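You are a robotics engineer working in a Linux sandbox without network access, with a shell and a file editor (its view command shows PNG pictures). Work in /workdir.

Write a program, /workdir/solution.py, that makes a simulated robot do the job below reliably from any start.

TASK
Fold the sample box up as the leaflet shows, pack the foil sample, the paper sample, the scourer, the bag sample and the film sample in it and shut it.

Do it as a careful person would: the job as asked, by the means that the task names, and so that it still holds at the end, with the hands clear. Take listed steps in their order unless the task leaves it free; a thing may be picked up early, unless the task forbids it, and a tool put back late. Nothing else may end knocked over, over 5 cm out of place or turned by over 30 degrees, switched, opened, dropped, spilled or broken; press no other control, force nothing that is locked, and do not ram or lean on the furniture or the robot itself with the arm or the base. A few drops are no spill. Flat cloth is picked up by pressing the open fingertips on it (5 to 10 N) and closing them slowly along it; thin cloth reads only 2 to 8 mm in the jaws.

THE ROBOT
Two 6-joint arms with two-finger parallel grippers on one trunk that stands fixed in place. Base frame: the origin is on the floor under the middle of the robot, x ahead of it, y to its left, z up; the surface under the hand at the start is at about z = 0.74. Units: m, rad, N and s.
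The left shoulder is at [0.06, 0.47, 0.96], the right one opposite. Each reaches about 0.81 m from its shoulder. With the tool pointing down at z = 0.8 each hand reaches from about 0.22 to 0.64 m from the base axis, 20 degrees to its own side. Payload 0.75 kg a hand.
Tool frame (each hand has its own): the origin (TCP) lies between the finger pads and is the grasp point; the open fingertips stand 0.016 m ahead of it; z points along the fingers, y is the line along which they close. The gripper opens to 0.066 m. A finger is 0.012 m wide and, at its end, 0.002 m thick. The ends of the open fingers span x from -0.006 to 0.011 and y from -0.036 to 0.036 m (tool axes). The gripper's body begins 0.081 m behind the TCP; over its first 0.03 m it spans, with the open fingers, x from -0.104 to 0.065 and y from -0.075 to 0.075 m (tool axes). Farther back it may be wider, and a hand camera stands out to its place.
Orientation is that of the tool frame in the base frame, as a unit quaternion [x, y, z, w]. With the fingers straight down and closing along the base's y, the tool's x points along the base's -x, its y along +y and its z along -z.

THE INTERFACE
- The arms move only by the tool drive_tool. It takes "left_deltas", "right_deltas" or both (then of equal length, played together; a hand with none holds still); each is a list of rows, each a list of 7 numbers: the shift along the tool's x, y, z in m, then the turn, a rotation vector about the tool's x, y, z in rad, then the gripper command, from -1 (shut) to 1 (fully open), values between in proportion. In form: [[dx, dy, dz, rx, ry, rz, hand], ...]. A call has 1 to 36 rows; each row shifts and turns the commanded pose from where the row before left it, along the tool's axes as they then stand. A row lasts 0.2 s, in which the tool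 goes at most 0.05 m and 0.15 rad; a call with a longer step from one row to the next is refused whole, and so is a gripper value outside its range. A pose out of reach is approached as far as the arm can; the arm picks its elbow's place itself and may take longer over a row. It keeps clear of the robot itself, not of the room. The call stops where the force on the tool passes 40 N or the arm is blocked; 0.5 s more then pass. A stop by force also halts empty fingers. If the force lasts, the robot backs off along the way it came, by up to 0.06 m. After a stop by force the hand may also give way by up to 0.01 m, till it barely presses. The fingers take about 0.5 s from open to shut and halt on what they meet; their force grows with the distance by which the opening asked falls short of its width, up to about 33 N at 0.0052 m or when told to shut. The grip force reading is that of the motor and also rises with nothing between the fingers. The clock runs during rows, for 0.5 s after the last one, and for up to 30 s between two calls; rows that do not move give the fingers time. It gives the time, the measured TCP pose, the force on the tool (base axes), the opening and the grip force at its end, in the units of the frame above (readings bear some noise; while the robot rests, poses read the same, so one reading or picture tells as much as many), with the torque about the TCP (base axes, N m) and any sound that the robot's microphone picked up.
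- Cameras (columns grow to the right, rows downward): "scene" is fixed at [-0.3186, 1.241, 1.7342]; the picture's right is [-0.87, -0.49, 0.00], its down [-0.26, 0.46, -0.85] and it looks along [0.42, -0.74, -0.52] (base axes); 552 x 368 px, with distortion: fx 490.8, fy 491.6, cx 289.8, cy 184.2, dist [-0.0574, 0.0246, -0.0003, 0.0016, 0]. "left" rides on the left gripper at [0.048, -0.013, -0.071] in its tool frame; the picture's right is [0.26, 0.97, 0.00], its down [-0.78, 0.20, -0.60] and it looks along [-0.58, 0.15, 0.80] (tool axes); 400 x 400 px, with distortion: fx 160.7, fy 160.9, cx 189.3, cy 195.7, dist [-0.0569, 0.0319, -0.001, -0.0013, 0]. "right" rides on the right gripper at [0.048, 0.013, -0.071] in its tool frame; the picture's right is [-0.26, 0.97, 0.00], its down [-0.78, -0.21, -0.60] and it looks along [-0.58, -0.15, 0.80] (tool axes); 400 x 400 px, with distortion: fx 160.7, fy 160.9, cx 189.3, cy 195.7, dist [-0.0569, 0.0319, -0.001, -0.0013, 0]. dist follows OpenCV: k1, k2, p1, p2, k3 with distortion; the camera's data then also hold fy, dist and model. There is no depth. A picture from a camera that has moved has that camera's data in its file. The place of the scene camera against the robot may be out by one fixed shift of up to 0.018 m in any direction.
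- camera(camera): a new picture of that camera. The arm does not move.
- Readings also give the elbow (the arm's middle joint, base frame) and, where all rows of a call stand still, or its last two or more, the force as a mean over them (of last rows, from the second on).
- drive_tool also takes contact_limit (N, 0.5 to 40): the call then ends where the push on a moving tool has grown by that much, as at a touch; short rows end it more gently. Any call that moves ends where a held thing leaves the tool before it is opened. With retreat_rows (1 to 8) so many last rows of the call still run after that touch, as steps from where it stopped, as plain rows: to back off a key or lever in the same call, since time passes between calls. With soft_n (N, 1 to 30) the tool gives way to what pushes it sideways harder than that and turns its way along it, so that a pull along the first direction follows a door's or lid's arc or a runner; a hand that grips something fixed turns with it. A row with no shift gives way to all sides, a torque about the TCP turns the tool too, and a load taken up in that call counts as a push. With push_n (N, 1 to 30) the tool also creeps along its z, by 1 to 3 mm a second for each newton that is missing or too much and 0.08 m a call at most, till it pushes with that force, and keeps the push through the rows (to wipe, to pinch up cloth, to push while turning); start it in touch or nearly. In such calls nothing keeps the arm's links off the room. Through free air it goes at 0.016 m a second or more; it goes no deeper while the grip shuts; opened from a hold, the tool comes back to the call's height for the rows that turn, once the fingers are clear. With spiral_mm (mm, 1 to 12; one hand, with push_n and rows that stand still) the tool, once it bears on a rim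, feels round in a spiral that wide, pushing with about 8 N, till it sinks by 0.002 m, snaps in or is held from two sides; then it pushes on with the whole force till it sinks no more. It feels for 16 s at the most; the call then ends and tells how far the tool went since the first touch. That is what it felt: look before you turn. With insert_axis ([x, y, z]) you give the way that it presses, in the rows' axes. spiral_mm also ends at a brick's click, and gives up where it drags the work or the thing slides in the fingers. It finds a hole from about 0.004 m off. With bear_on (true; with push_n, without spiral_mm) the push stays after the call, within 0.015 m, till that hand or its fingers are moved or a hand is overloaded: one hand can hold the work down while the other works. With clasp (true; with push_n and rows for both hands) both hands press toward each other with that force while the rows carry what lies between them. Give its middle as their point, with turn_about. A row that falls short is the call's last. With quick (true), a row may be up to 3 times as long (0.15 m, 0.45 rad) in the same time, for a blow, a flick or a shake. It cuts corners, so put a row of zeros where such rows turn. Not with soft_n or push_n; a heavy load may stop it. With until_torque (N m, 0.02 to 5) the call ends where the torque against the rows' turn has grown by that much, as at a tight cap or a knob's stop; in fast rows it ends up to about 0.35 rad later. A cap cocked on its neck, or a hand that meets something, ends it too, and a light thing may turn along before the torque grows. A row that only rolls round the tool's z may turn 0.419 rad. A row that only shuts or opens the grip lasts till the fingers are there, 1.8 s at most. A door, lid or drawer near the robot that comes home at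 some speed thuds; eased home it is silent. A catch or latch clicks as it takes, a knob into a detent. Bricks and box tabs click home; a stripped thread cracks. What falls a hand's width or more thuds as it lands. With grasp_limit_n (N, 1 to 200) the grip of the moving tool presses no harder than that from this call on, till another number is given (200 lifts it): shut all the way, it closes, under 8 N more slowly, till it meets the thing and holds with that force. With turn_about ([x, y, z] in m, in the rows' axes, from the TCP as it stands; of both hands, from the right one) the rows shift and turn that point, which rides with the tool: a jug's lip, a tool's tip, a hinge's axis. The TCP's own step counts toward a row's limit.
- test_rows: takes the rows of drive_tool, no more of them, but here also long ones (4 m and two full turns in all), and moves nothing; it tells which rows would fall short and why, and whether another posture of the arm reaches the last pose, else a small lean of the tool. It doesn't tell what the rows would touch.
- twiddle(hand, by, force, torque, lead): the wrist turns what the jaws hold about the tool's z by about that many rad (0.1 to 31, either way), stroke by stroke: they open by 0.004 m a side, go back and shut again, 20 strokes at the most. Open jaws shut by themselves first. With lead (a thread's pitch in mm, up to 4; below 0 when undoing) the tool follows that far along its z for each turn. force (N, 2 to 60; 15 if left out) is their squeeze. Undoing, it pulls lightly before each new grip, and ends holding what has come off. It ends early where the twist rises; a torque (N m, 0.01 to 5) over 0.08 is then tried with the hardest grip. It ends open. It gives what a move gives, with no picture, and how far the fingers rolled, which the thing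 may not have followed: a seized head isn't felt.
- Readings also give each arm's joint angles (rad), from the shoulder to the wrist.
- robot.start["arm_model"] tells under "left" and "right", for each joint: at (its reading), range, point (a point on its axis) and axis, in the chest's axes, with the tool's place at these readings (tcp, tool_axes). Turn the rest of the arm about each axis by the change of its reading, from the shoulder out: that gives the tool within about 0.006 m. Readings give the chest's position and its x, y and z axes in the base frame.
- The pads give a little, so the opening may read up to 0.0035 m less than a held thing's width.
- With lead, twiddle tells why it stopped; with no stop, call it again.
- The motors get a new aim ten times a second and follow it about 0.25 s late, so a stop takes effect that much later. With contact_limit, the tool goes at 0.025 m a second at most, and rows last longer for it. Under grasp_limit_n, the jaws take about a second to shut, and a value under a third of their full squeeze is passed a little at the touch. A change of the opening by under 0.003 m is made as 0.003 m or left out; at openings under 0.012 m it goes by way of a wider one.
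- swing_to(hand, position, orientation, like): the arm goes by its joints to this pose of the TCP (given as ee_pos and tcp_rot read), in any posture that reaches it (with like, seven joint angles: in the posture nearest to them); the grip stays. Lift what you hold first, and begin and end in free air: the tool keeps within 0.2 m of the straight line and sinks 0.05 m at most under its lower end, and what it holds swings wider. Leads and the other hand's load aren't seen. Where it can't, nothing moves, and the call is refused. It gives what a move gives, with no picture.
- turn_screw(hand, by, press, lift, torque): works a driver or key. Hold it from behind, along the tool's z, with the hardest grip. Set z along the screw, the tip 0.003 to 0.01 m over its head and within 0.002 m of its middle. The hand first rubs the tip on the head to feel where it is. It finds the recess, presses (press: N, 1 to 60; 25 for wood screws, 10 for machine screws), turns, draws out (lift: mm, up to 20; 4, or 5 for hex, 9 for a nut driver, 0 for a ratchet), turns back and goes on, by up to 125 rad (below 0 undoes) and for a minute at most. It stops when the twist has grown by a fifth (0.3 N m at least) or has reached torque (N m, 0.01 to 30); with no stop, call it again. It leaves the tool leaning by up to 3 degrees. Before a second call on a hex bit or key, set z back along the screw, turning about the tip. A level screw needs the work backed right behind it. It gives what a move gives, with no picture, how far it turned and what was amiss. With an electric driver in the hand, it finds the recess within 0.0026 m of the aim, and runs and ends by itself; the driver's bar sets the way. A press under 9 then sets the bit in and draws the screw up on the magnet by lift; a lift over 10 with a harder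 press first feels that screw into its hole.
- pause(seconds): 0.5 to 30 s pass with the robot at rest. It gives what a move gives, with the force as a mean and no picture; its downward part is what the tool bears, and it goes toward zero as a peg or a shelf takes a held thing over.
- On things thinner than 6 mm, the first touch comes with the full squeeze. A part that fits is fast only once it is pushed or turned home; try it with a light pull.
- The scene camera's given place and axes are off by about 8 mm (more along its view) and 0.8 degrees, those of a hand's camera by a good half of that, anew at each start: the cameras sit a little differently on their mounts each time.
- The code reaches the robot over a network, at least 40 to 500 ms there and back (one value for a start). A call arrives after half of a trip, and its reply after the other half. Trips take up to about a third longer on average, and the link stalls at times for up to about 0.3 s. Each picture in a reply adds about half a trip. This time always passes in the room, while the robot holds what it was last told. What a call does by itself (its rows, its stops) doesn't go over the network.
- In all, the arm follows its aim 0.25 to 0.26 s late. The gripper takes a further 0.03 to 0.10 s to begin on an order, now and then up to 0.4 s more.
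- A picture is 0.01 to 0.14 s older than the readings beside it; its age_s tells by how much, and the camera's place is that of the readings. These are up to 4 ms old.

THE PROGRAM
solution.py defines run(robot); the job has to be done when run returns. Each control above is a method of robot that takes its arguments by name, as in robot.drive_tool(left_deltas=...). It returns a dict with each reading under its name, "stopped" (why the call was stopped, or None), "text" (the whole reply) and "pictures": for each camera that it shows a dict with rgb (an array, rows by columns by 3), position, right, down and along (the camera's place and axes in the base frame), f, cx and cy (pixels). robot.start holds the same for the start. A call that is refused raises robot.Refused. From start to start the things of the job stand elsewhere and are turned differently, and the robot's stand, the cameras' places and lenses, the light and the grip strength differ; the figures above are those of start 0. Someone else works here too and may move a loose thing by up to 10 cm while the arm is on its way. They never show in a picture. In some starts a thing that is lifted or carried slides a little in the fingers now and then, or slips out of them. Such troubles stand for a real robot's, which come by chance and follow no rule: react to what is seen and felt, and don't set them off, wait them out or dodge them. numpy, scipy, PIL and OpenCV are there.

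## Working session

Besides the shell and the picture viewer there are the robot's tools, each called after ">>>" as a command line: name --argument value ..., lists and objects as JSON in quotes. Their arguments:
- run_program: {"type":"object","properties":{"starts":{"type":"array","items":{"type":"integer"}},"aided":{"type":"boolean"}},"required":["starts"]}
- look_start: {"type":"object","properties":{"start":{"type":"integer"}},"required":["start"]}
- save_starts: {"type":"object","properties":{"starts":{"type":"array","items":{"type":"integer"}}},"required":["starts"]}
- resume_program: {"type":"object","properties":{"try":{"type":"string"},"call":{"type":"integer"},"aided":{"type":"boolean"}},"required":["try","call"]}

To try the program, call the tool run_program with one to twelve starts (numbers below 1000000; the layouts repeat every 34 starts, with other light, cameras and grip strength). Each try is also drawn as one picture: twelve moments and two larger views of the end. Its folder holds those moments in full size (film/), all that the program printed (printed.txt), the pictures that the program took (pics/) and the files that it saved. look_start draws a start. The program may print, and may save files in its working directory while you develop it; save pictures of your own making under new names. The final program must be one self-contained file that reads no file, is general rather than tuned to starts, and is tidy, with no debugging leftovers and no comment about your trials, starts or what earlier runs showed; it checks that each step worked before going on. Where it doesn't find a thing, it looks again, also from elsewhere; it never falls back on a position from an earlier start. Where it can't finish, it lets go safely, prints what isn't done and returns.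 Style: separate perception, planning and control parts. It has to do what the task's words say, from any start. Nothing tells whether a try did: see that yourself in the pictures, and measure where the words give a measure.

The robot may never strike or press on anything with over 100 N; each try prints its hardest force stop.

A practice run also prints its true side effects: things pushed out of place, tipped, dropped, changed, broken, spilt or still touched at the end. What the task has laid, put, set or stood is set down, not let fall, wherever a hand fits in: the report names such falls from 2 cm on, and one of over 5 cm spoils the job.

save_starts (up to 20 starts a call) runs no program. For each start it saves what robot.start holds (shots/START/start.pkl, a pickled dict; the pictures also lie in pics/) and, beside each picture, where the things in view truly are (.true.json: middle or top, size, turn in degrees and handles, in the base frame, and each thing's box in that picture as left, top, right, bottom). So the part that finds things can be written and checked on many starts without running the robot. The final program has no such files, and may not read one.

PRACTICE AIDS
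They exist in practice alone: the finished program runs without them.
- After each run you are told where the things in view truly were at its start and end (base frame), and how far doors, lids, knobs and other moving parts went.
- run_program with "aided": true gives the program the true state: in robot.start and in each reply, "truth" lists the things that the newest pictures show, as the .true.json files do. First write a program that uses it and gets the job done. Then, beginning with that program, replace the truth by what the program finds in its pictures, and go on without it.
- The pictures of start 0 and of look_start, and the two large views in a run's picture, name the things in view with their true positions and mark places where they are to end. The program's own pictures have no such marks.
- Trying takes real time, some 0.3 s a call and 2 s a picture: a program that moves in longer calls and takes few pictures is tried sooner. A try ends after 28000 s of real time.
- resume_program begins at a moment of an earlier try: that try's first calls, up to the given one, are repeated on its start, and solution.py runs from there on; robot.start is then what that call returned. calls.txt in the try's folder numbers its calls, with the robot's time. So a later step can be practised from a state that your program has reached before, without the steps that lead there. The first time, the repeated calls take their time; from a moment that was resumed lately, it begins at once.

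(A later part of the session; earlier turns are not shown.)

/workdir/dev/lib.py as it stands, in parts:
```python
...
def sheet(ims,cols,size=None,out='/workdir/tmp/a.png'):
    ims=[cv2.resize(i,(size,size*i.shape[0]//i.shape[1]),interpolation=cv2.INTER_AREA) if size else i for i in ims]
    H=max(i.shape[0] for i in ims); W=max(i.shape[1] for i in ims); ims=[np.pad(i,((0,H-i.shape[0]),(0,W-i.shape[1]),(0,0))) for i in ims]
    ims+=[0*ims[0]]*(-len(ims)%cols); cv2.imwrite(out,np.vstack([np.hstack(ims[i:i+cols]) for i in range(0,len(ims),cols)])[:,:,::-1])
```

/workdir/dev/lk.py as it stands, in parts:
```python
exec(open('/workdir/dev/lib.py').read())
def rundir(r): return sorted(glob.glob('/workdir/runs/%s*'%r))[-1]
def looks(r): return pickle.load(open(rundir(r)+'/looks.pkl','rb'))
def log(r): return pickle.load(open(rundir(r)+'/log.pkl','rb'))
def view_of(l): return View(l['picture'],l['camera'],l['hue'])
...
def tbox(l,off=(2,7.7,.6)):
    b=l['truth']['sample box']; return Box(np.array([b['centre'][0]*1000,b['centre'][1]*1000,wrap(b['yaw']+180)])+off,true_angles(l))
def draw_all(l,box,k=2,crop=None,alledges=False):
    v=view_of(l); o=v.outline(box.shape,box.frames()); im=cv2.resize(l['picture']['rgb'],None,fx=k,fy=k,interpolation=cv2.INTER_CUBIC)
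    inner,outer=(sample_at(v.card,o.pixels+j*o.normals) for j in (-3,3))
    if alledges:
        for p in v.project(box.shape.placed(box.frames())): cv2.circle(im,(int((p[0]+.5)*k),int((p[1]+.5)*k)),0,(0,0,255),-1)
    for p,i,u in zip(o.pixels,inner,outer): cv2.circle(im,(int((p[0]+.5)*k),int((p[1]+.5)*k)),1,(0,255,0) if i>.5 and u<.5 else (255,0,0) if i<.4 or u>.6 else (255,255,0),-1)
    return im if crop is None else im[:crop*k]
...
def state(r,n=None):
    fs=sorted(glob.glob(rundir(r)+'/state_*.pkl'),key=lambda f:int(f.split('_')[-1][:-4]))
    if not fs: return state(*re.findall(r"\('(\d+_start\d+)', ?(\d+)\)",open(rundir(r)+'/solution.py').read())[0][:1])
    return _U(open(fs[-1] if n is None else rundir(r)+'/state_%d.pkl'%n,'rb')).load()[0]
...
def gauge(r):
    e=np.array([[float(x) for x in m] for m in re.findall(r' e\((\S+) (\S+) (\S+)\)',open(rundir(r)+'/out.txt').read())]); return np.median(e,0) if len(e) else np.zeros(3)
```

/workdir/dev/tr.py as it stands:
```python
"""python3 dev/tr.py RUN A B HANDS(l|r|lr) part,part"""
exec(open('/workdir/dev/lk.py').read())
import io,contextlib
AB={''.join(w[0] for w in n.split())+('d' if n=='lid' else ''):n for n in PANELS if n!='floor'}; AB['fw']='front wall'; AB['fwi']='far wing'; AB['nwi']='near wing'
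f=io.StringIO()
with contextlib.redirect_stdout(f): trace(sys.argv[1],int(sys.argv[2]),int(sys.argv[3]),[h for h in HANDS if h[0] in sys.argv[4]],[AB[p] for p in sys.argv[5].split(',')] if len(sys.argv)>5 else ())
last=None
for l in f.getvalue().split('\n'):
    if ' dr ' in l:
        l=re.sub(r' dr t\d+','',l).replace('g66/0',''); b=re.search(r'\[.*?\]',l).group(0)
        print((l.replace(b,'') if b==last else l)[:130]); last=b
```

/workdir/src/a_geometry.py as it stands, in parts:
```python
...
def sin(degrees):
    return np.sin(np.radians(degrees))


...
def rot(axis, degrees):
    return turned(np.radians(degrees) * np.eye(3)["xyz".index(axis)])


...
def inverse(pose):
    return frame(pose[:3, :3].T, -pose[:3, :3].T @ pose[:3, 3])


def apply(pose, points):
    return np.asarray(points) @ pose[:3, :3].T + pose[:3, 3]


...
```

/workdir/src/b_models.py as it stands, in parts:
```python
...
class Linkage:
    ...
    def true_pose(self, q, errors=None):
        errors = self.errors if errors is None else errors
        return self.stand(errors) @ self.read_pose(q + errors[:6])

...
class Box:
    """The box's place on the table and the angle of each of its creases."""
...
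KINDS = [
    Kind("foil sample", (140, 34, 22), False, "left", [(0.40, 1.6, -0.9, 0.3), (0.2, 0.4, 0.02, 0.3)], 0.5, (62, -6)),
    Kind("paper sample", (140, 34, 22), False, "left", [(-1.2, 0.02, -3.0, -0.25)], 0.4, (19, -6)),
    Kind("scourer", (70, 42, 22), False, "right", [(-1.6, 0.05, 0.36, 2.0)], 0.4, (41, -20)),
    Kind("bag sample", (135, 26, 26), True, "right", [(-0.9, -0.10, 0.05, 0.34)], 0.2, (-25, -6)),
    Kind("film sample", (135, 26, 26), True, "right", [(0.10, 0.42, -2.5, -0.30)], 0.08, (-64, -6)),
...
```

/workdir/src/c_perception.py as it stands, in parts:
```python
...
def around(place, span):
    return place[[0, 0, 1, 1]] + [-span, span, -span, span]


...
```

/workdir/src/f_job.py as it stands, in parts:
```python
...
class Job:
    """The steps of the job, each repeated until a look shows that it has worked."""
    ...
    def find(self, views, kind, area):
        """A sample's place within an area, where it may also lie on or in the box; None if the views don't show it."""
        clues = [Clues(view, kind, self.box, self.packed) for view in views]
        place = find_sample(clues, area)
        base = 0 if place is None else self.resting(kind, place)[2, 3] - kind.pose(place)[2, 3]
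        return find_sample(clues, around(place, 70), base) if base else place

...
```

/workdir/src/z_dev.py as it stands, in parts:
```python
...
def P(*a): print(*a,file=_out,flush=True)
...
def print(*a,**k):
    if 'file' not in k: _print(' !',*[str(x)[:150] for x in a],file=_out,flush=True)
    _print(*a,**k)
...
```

```bash
cd /workdir; sed -n '/^1 #/,/^3 #/p;/^17 #/,$p' runs/095_start80/out.txt | cut -c1-170; cat > tmp/s80.py <<'E'
exec(open('/workdir/dev/lk.py').read())
r='095_start80'; L=[l for l in looks(r) if l['step']=='pack the scourer']
for l in L: print(l['n'],l['tool'][:3,3].round(),l['lying']['scourer'].round(),np.round(l['truth']['scourer']['centre'],3),l['truth']['scourer']['yaw'])
sheet([l['picture']['rgb'] for l in L[:8]],4,380)
E
python3 tmp/s80.py
```

```text
1 #42 t50 find the samples
   sc[ 11   5 181] ba[  8   2 182] fi[8 3 1] fo[ -3   5 181] pa[ -2   2 181]
2 #53 t64 clear a space to work in
  #63 pick_up film sample  g25.6
3 #73 t93 place the blank for its far side
17 #533 t798 pack the scourer
FAILED it did not take
end #590 t868 fw=90 wt=83 iw=96 bw=16 ld=-1 f=55 fs=89 ffe=90 fbe=90 fw=88 ns=89 nfe=90 nbe=90 nw=90
536 [ 449. -539.  910.] [ 452. -542.  146.] [ 0.44 -0.55  0.75] -35.0
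538 [ 446. -541.  802.] [ 450. -545.  146.] [ 0.49 -0.57  0.75] -36.0
541 [ 500. -567.  911.] [ 502. -568.  143.] [ 0.52 -0.59  0.75] -34.0
543 [ 532. -580.  911.] [ 535. -583.  148.] [ 0.52 -0.59  0.75] -34.0
545 [ 448. -328. 1007.] [ 535. -583.  148.] [ 0.52 -0.59  0.75] -34.0
547 [ 451. -415.  997.] [ 535. -583.  148.] [ 0.52 -0.59  0.75] -34.0
549 [ 450. -467.  983.] [ 535. -583.  148.] [ 0.52 -0.59  0.75] -34.0
551 [ 530. -581.  911.] [ 532. -583.  149.] [ 0.52 -0.59  0.75] -34.0
553 [ 448. -328. 1007.] [ 532. -583.  149.] [ 0.52 -0.59  0.75] -34.0
555 [ 451. -416.  997.] [ 532. -583.  149.] [ 0.52 -0.59  0.75] -34.0
557 [ 449. -467.  983.] [ 532. -583.  149.] [ 0.52 -0.59  0.75] -34.0
559 [ 529. -582.  912.] [ 532. -583.  149.] [ 0.52 -0.59  0.75] -34.0
561 [ 448. -328. 1007.] [ 532. -583.  149.] [ 0.52 -0.59  0.75] -34.0
563 [ 451. -416.  997.] [ 532. -583.  149.] [ 0.52 -0.59  0.75] -34.0
565 [ 450. -466.  983.] [ 532. -583.  149.] [ 0.52 -0.59  0.75] -34.0
567 [ 530. -580.  911.] [ 532. -583.  149.] [ 0.52 -0.59  0.75] -34.0
569 [ 448. -328. 1007.] [ 532. -583.  149.] [ 0.52 -0.59  0.75] -34.0
571 [ 451. -415.  997.] [ 532. -583.  149.] [ 0.52 -0.59  0.75] -34.0
573 [ 450. -467.  984.] [ 532. -583.  149.] [ 0.52 -0.59  0.75] -34.0
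575 [ 530. -581.  910.] [ 532. -583.  149.] [ 0.52 -0.59  0.75] -34.0
577 [ 447. -328. 1007.] [ 532. -583.  149.] [ 0.52 -0.59  0.75] -34.0
579 [ 451. -415.  997.] [ 532. -583.  149.] [ 0.52 -0.59  0.75] -34.0
581 [ 450. -467.  983.] [ 532. -583.  149.] [ 0.52 -0.59  0.75] -34.0
583 [ 530. -581.  911.] [ 532. -583.  149.] [ 0.52 -0.59  0.75] -34.0
585 [ 448. -328. 1007.] [ 532. -583.  149.] [ 0.52 -0.59  0.75] -34.0
587 [ 451. -416.  997.] [ 532. -583.  149.] [ 0.52 -0.59  0.75] -34.0
589 [ 449. -467.  984.] [ 532. -583.  149.] [ 0.52 -0.59  0.75] -34.0
```

View /workdir/tmp/a.png

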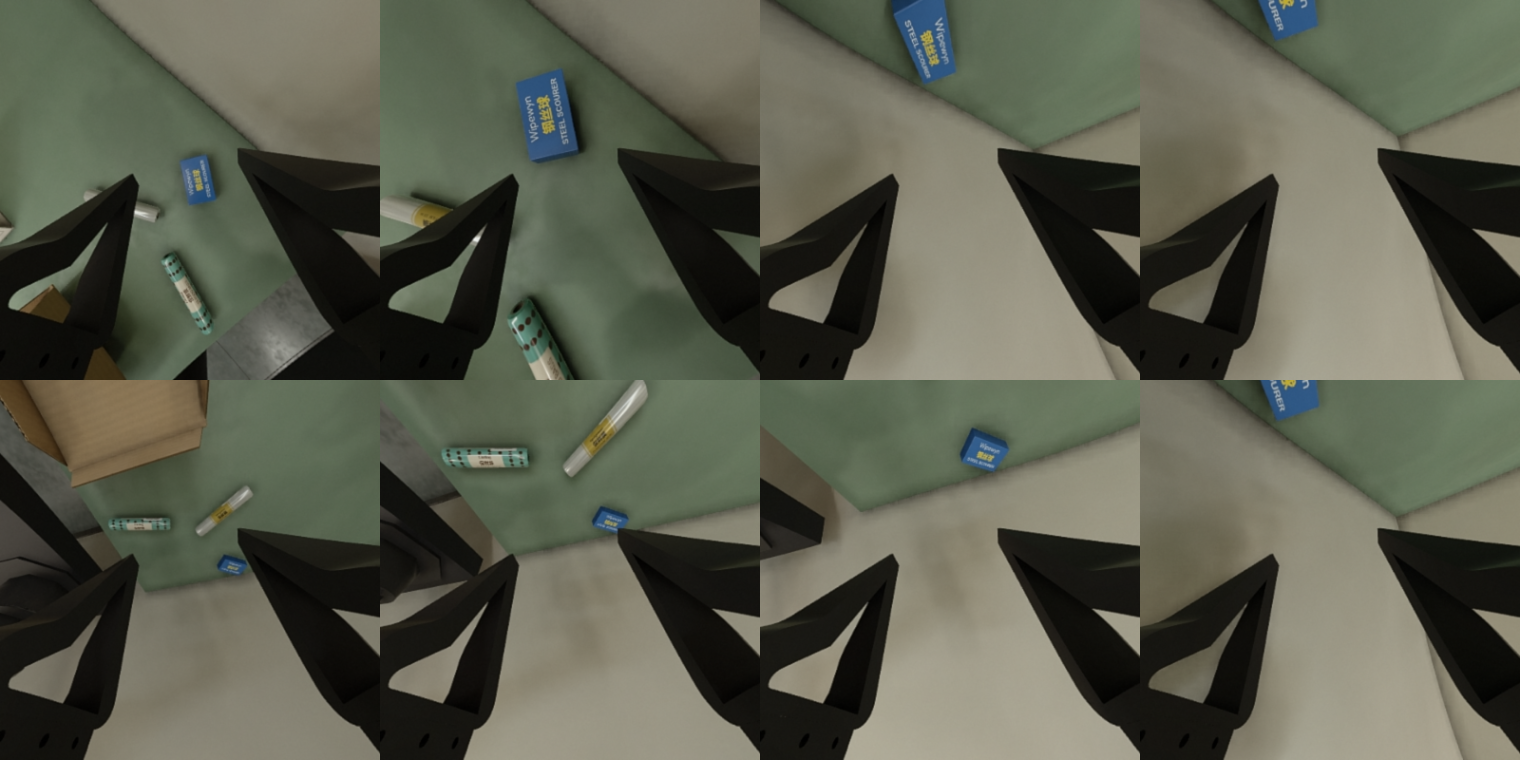

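```bash
cd /workdir; grep -h heard runs/095*/out.txt | sed 's/#[0-9]*//' | sort | uniq -c; for a in "72 5 6" "69 4 6" "69 8 9" "69 20 99" "75 5 8" "96 3 5" "79 8 9" "84 8 9"; do set -- $a; echo == $a; sed -n "/^$2 #/,/^$3 #/p" runs/095_start$1/out.txt | grep -v "^$3 #" | sed -E 's/ t[0-9]+//; s/; the comm.*//; s/stopped in row//' | cut -c1-125; done
```

```text
     10    heard: click, click
== 72 5 6
5 #143 fold in the far ears
  #155 [334.2, 24.2, 4.2] e(0 -4 -0.8) a0.98 fs=88/87 ffe=74/74
  #160 STOP  7 (left hand): the held thing left the tool
  #166 [332.8, 30.7, 5.7] e(2 -4 -1.3) a0.97 fs=90/86 ffe=98/96
 ! Backing off: the right hand cannot reach [476. -69. 817.]
  #188 [328.5, 30.8, 6.4] e(1 -4 -0.6) a0.99 fs=88/86 fbe=-33/-34
 ! Backing off: the right hand cannot reach [473. -67. 817.]
  #208 [325.1, 30.8, 6.7] e(0 -4 -0.3) a0.99 fs=88/86 fbe=-33/-34
  #213 [324.7, 30.8, 6.7] e(-0 -4 -0.3) a0.98 
  #225 [332.3, 25.6, 1.0] e(0 -3 -1.0) a0.98 
  #240 [335.0, 23.8, 1.8] e(1 -5 -0.2) a0.97 fs=89/87 fbe=77/76
  #245 STOP  7 (right hand): the held thing left the tool
  #251 [332.2, 21.2, 1.0] e(1 -5 -1.0) a0.98 fs=87/85 fbe=96/95
== 69 4 6
4 #114 fold up the far side
  #129 [337.9, 26.4, 4.6] e(7 -1 -0.4) a0.99 fs=-1/0
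  #146 [328.2, 24.4, 6.2] e(7 -1 0.2) a0.99 fs=11/13
  #164 [328.2, 24.9, 6.6] e(9 -1 -0.4) a0.98 fs=86/83 ffe=-17/-18 fbe=-20/-18
5 #164 fold in the far ears
  #171 [328.2, 24.9, 6.8] e(10 -1 -0.2) a0.96 
  #182 [332.2, 22.9, 1.1] e(10 -2 -0.9) a0.95 
  #198 [331.1, 24.0, 0.6] e(8 -1 -0.4) a0.99 fs=85/84 ffe=75/75
  #208 [330.4, 24.7, 0.8] e(7 -0 -0.2) a0.99 fs=85/84 ffe=93/90
  #226 [334.0, 24.0, 1.4] e(9 -3 0.4) a0.98 fs=86/84 fbe=76/74
  #236 [334.6, 23.5, 1.2] e(10 -4 0.2) a0.98 fs=86/84 fbe=94/93
== 69 8 9
8 #329 fold in the near ears
 ! Backing off: the jaws missed the near front ear
  #348 [432.2, 25.6, -4.8] e(9 -2 0.2) a0.97 ns=82/84 nfe=-39/-39
  #363 [425.0, 27.2, -2.7] e(9 -3 0.3) a0.90 ns=87/91 nfe=76/74
  #368 STOP  7 (left hand): the held thing left the tool
  #374 [431.0, 30.9, -5.5] e(9 -3 0.5) a0.98 ns=86/87 nfe=95/95
  #392 [428.7, 27.0, -6.7] e(11 -3 0.3) a0.93 ns=88/90 nbe=76/74
  #402 [431.1, 27.7, -6.2] e(11 -3 -0.2) a0.93 ns=90/92 nbe=94/94
== 69 20 99
20 #715 shut the lid
  #719 [393.1, 29.4, -0.2] e(9 -3 -0.2) a0.99 ~wt=90/82 ~iw=90/98
  #750 [391.8, 28.2, 0.8] e(8 -3 0.8) a0.99 ~wt=90/82 ~iw=90/98 bw=86/87 ld=86/86 ~fbe=94/89
  #781 [393.2, 29.3, 0.5] e(9 -2 0.5) a0.99 ~wt=90/84 bw=85/88 ld=91/91 ~fbe=94/89
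end #782 fw=90 wt=84 iw=96 bw=88 ld=91 f=88 fs=89 ffe=90 fbe=89 fw=88 ns=90 nfe=90 nbe=90 nw=88
== 75 5 8
5 #160 fold in the far ears
  #172 [319.9, 29.6, 2.1] e(-6 4 0.1) a0.99 fs=86/85 ffe=76/76
  #179 [320.0, 29.7, 2.2] e(-6 4 0.2) a0.98 
  #190 [331.7, 26.1, 0.3] e(-5 3 0.3) a0.99 
  #204 [331.5, 26.6, 0.3] e(-6 4 -0.7) a0.99 fs=86/85 ffe=94/91
  #222 [334.6, 25.6, 0.8] e(-4 2 -0.2) a0.98 fs=88/86 fbe=77/75
  #232 [334.0, 25.0, 0.6] e(-5 2 -0.4) a0.98 fs=88/86 fbe=93/92
6 #232 place the blank for its near side
  #239 [333.9, 26.9, 0.3] e(-5 4 -0.7) a0.99 
  #250 [405.3, 29.9, -2.3] e(-5 4 -0.3) a0.99 
  #261 [416.1, 29.7, -2.8] e(-6 4 -0.8) a0.99 
7 #261 fold up the near side
  #276 [419.2, 30.4, -3.6] e(-5 3 -0.6) a0.99 ns=4/2
  #292 [429.0, 28.4, -5.0] e(-5 3 -0.0) a0.99 ns=10/11
  #309 [438.9, 27.1, -6.8] e(-4 3 -0.8) a0.99 ns=24/21
  #313 [437.6, 27.2, -6.4] e(-5 3 -0.4) a0.99 
  #324 [424.3, 30.3, -4.2] e(-6 3 -0.2) a0.99 
  #340 [427.2, 29.4, -4.8] e(-4 3 -0.8) a0.97 ns=82/84 nfe=-41/-34 nbe=-35/-34
== 96 3 5
3 #93 place the blank for its far side
  #97 [465.5, 8.3, 6.4] e(1 2 0.4) a0.99 
  #108 [347.4, 23.2, 1.6] e(1 2 0.6) a0.99 
  #119 [337.7, 24.5, 0.4] e(2 2 0.4) a0.99 
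4 #119 fold up the far side
  #134 [332.0, 24.1, 1.4] e(1 2 0.4) a0.98 fs=-0/0
  #150 [324.2, 22.8, 2.7] e(1 2 0.7) a0.99 fs=10/11
  #167 [315.5, 20.3, 4.2] e(1 2 0.2) a0.99 fs=22/25
  #171 [315.6, 20.1, 4.3] e(2 2 0.3) a0.99 
  #183 [331.6, 23.0, 0.8] e(3 2 0.8) a0.99 
  #201 [333.2, 24.3, 0.4] e(4 1 0.4) a0.98 fs=90/86 ffe=-30/-33 fbe=-32/-33
== 79 8 9
8 #274 fold in the near ears
  #281 [437.1, 27.7, -6.3] e(1 -3 -1.3) a0.95 
  #292 [424.2, 30.4, -4.1] e(1 -3 -1.1) a0.95 
  #308 [419.9, 29.8, -3.5] e(3 -3 -0.5) a0.92 ns=88/90 nfe=74/74
  #318 [421.4, 28.1, -3.6] e(2 -3 -0.6) a0.93 ns=89/90 nfe=92/92
  #336 [416.6, 25.0, -4.5] e(3 -6 -0.5) a0.93 ns=88/91 nbe=75/75
  #346 [419.1, 26.0, -4.0] e(2 -6 0.0) a0.91 ns=89/91 nbe=93/94
== 84 8 9
8 #271 fold in the near ears
  #283 [427.1, 26.2, -4.2] e(8 4 0.8) a0.92 ns=88/90 nfe=75/75
  #288 STOP  7 (left hand): the held thing left the tool
  #294 [436.1, 33.1, -7.2] e(8 4 0.8) a0.94 ns=86/87 nfe=95/96
  #301 [435.2, 33.7, -7.2] e(7 5 0.8) a0.95 
  #312 [422.0, 31.4, -4.2] e(7 4 0.8) a0.96 
  #327 [418.8, 27.1, -5.5] e(9 2 0.5) a0.91 ns=88/91 nbe=75/76
  #332 STOP  7 (right hand): the held thing left the tool
  #338 [421.9, 23.0, -2.9] e(8 2 1.1) a0.91 ns=88/91 nbe=96/95
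```

```bash
cd /workdir; python3 dev/tr.py 095_start69 734 746 lr bw,ld,f,wt | cut -c1-115;  echo; python3 dev/tr.py 095_start69 769 777 lr bw,ld,f,wt | cut -c1-115; sed -n "/^7 #/,/^8 #/p" runs/095_start69/out.txt | tail -2 | cut -c1-130; python3 dev/tr.py 095_start69 333 337 l ns,nfe | cut -c1-115; for s in 72 77 79 84 90 94 96; do tail -2 runs/095_start$s/out.txt | head -1 | cut -c1-140; done
```

```text
734 [392 32 -0.2]  l(2 74 70)g0/7 F(-10 8 8) r(3 -64 57)g65/0 F(-12 -16 5) 86 79 100 82 
735   l(0 105 78)g0/6 F(10 -5 -11) r(3 -64 57)g65/0 F(-11 -15 4) 87 80 93 82 
736   l(-1 105 78)g0/6 F(9 -5 -12) r(3 -62 53)g66/1 F(-12 -15 6) 87 84 92 82 
737   l(-1 105 78)g0/6 F(9 -5 -11) r(3 -62 52)g66/2 F(4 4 9) 87 86 92 82 
738   l(-1 106 78)g0/6 F(8 -4 -11) r(2 -62 51) F(12 13 -6) 87 86 92 82 
739   l(-1 106 78)g0/7 F(8 -4 -9) r(1 -83 114) F(10 11 -6) 87 86 92 82 
740   l(-2 106 78)g0/6 F(7 -4 -9) r(1 -173 125) F(14 11 -2) 87 86 92 82 
741 [393 30 -0.2]  l(-1 77 72)g0/6 F(-9 8 7) r(-1 -171 126) F(13 10 -2) 87 86 92 82 
742 [393 29 -0.2]  l(1 78 62)g0/6 F(-10 6 9) r(-1 -170 126) F(12 10 -4) 87 86 92 82 
743 [393 28 -0.2]  l(1 79 63)g0/7 F(-7 3 24) r(-1 -169 126) F(11 8 -4) 87 86 91 83 
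744   l(1 79 63)g0/6 F(-9 2 8) r(-1 -169 126) F(12 9 -4) 87 86 91 82 
745 [393 29 -0.2]  l(0 79 130)g0/7 F(10 -6 -10) r(-1 -170 127) F(11 7 -5) 87 86 92 82 

769 [393 30 -0.2]  l(-3 107 79)g0/6 F(8 -5 -10) r(0 -61 50) F(13 14 -8) 87 88 90 82 
770   l(-3 107 79)g0/7 F(7 -4 -10) r(-0 -81 118) F(10 12 -4) 87 88 90 82 
771   l(-3 108 79)g0/6 F(6 -4 -9) r(1 -171 129) F(15 11 -3) 87 88 90 82 
772   l(-1 77 73)g0/6 F(-8 6 7) r(2 -173 129) F(14 12 -3) 87 88 90 82 
773 [393 29 0.8]  l(-1 76 63)g0/6 F(-9 6 8) r(-2 -173 128) F(12 10 -2) 88 91 89 82 
774   l(-1 77 62)g0/6 F(2 -0 22) r(-2 -172 128) F(11 9 -3) 88 91 88 84 
775 [393 29 -0.2]  l(-2 76 62)g0/6 F(-4 3 6) r(1 -172 129) F(11 9 -4) 88 91 88 84 
776   l(-5 76 130)g0/6 F(10 -6 -10) r(1 -173 129) F(11 8 -4) 88 91 88 84 
  #329 t441 [433.1, 26.7, -4.7] e(9 -1 0.3) a0.98 ns=91/91 nfe=-8/-38 nbe=-38/-38
8 #329 t441 fold in the near ears
333 [433 26 -5.2]  l(-115 126 38)g0/26 F(2 -5 4) 84 -39 
334   l(-115 125 37)g14/0 F(3 -4 5) 84 -39 
335   l(-115 125 134)g14/0 F(-1 2 -9) 84 -39 
336 [433 27 -5.2]  l(-115 125 136)g14/0 F(-1 2 -8) 84 -39 
337 [432 26 -5.2]  l(-114 125 137)g14/0 F(-1 0 -8) 84 -39 
  #736 t1159 [394.8, 32.6, -0.1] e(-0 -5 -0.1) a0.99 ~wt=90/85 bw=86/88 ld=91/93 ~fbe=96/90
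  #686 t1116 [390.2, 35.1, 0.3] e(-1 0 0.3) a0.99 ~wt=90/85 bw=86/88 ld=91/92 ~nbe=96/90
  #688 t1130 [393.6, 30.0, -0.2] e(1 -4 -0.2) a0.99 ~wt=90/83 bw=85/88 ld=93/92
  #712 t1163 [391.3, 33.8, -0.1] e(6 4 0.9) a0.99 bw=85/88 ld=92/93 ~fbe=98/90 ~nbe=96/90
  #630 t1016 [391.8, 31.1, -0.3] e(1 3 0.7) a0.99 ~wt=90/82 bw=85/88 ld=91/92 ~nbe=99/90
  #706 t1314 [389.9, 35.0, -0.0] e(-1 4 1.0) a0.99 ~wt=90/81 bw=85/88 ld=92/93
  #714 t1261 [391.9, 33.5, 0.3] e(1 1 0.3) a0.99 bw=85/88 ld=92/93 ~fbe=95/90 ~nbe=97/90
```

```bash
cd /workdir; cat > tmp/slip.py <<'E'
exec(open('/workdir/dev/lk.py').read())
r,a,b,name=sys.argv[1],int(sys.argv[2]),int(sys.argv[3]),sys.argv[4]
kind=[k for k in KINDS if k.name.startswith(name)][0]; h=kind.hand; job=state(r)
for n,c,k,rep,T in log(r):
    if a<=n<=b and 'time' in rep and c!='swing_to':
        t=T[kind.name]; q=np.delete(np.array(rep[h+'_joint angles']),2); P=job.arms[h].true_pose(q)
        print(n,c[:2],'t%.1f'%rep['time'],P[:3,3].round(),'g%.1f/%.0f'%(rep[h+'_finger_gap']*1000,rep[h+'_grasp_force']),np.round(np.array(t['centre'])*1000),round(t['yaw']),'' if t['n']==n else 'old',(rep['stopped'] or '')[:18],[l for l in rep['text'].split('\n') if l.startswith('heard')] or '')
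E
python3 tmp/slip.py 095_start90 499 520 paper | head -16; python3 tmp/slip.py 095_start94 569 590 paper | head -14
```

```text
500 dr t796.8 [675. 373. 781.] g64.2/0 [676. 366. 751.] 180   
501 dr t798.3 [672. 372. 766.] g64.2/0 [676. 366. 751.] 180   
502 dr t799.6 [672. 373. 760.] g64.2/0 [676. 366. 751.] 180   
503 dr t803.8 [674. 372. 759.] g33.1/7 [677. 368. 751.] 179   
504 dr t805.1 [670. 374. 768.] g33.1/6 [673. 369. 760.] 179   
505 dr t807.8 [663. 375. 856.] g10.3/0 [673. 370. 751.] 178  stopped in row 6 ( 
506 dr t809.1 [666. 375. 872.] g24.6/0 [673. 370. 751.] 178   
507 dr t810.4 [662. 375. 903.] g24.6/0 [673. 370. 751.] 178   
519 dr t827.5 [657. 378. 909.] g63.7/0 [673. 370. 751.] 178   
569 dr t1048.2 [664. 308. 780.] g36.2/5 [672. 303. 764.] -118   
570 dr t1049.7 [659. 309. 805.] g36.2/6 [667. 304. 789.] -118   
571 dr t1052.4 [479. 358. 807.] g36.2/5 [484. 357. 790.] -121   
572 dr t1053.7 [477. 358. 806.] g36.2/5 [482. 358. 790.] -121   
573 dr t1055.1 [477. 355. 794.] g36.2/6 [482. 355. 777.] -120   
574 dr t1056.8 [479. 357. 774.] g36.2/6 [483. 356. 757.] -120   
575 dr t1059.0 [477. 358. 761.] g33.1/7 [483. 356. 751.] -121  stopped in row 3 ( 
576 dr t1060.5 [478. 358. 762.] g47.0/0 [483. 356. 751.] -120   
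577 dr t1062.6 [478. 359. 896.] g47.0/0 [483. 356. 751.] -120   
589 dr t1082.8 [640. 310. 916.] g64.1/0 [483. 356. 751.] -120   
```

```bash
cd /workdir; cat > dev/pk.py <<'E'
"""python3 dev/pk.py RUNPREFIX: where samples ended in the box frame (less slot), and the error of their last sighting (along, across)"""
exec(open('/workdir/dev/lk.py').read())
for d in sorted(glob.glob('/workdir/runs/%s*'%sys.argv[1])):
    r=d.split('/')[-1]; L=looks(r); off=gauge(r); s=r[-3:]
    for kind in KINDS:
        ls=[l for l in L if l['step']=='pack the '+kind.name]
        if len(ls)<3: continue
        l=ls[-1]; t=l['truth'][kind.name]; b=tbox(l,np.zeros(3)); p=apply(inverse(b.pose),np.array(t['centre'])*1000)
        m=ls[-2]; t0=m['truth'][kind.name]; job=Job.__new__(Job); job.box=Box(*m['box']); job.packed={}
        e=job.find([view_of(m)],kind,around(m['lying'][kind.name],120))
        e=np.zeros(2) if e is None else rot('z',-t0['yaw'])[:2,:2]@(e[:2]-off[:2]-np.array(t0['centre'][:2])*1000)
        s+=' | %s %3.0f %3.0f e%3.0f l%2.0f'%(kind.name[:2],*(p[:2]-kind.slot),e[0]*np.sign(sin(t['yaw'])),np.degrees(np.arccos(-m['tool'][2,2])))
    print(s)
E
python3 dev/pk.py 095; python3 - <<'E'
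exec(open('/workdir/dev/lk.py').read())
L=[l for l in looks('095_start69') if l['step']=='fold up the near side'][-2:]
b=tbox(L[-1],gauge('095_start69'))
sheet([draw_all(l,b,2)[:600,100:700] for l in L],2,600)
E
```

```text
t69 | fo   0  -2 e -0 l18 | pa   0  13 e -9 l12 | sc  -1   0 e -1 l30 | ba  -1   7 e -0 l18 | fi  -2  -1 e -1 l12
t72 | fo  -3   2 e  2 l18 | pa  -5   2 e -5 l18 | sc  -5   0 e  3 l30 | ba  -2  -1 e  5 l18 | fi  -3   3 e -4 l12
t75
t77 | fo   2   5 e -0 l18 | pa  -2   2 e -1 l12 | sc   0   4 e  2 l30 | ba  -2   0 e -1 l18 | fi  -2   4 e -1 l12
t79 | fo   2  -0 e  2 l18 | pa  -1  10 e -5 l18 | sc  -1   3 e  3 l30 | ba   1   5 e  4 l18 | fi  -2   5 e  4 l12
t80 | fo  -2   2 e -4 l18 | pa  -3   2 e  2 l12 | sc 100 -594 e -4 l15
t84 | fo   0   4 e -3 l18 | pa   0   3 e -3 l12 | sc  -4   4 e -4 l24 | ba   0   6 e -4 l18 | fi  -2   5 e -6 l12
t90 | fo   2   5 e -2 l18 | pa   1  10 e -2 l18 | sc   3  -2 e -2 l30 | ba   0   1 e -3 l18 | fi  -1   4 e  1 l12
t94 | fo   0   6 e  1 l18 | pa   1  -3 e -2 l12 | sc  -2   1 e  4 l30 | ba   1   1 e -6 l18 | fi   1   4 e -7 l12
t96 | fo   2  -3 e -3 l18 | pa  -1   3 e -2 l12 | sc  -4   3 e -4 l30 | ba  -4   3 e -3 l18 | fi  -3   3 e -6 l12
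```

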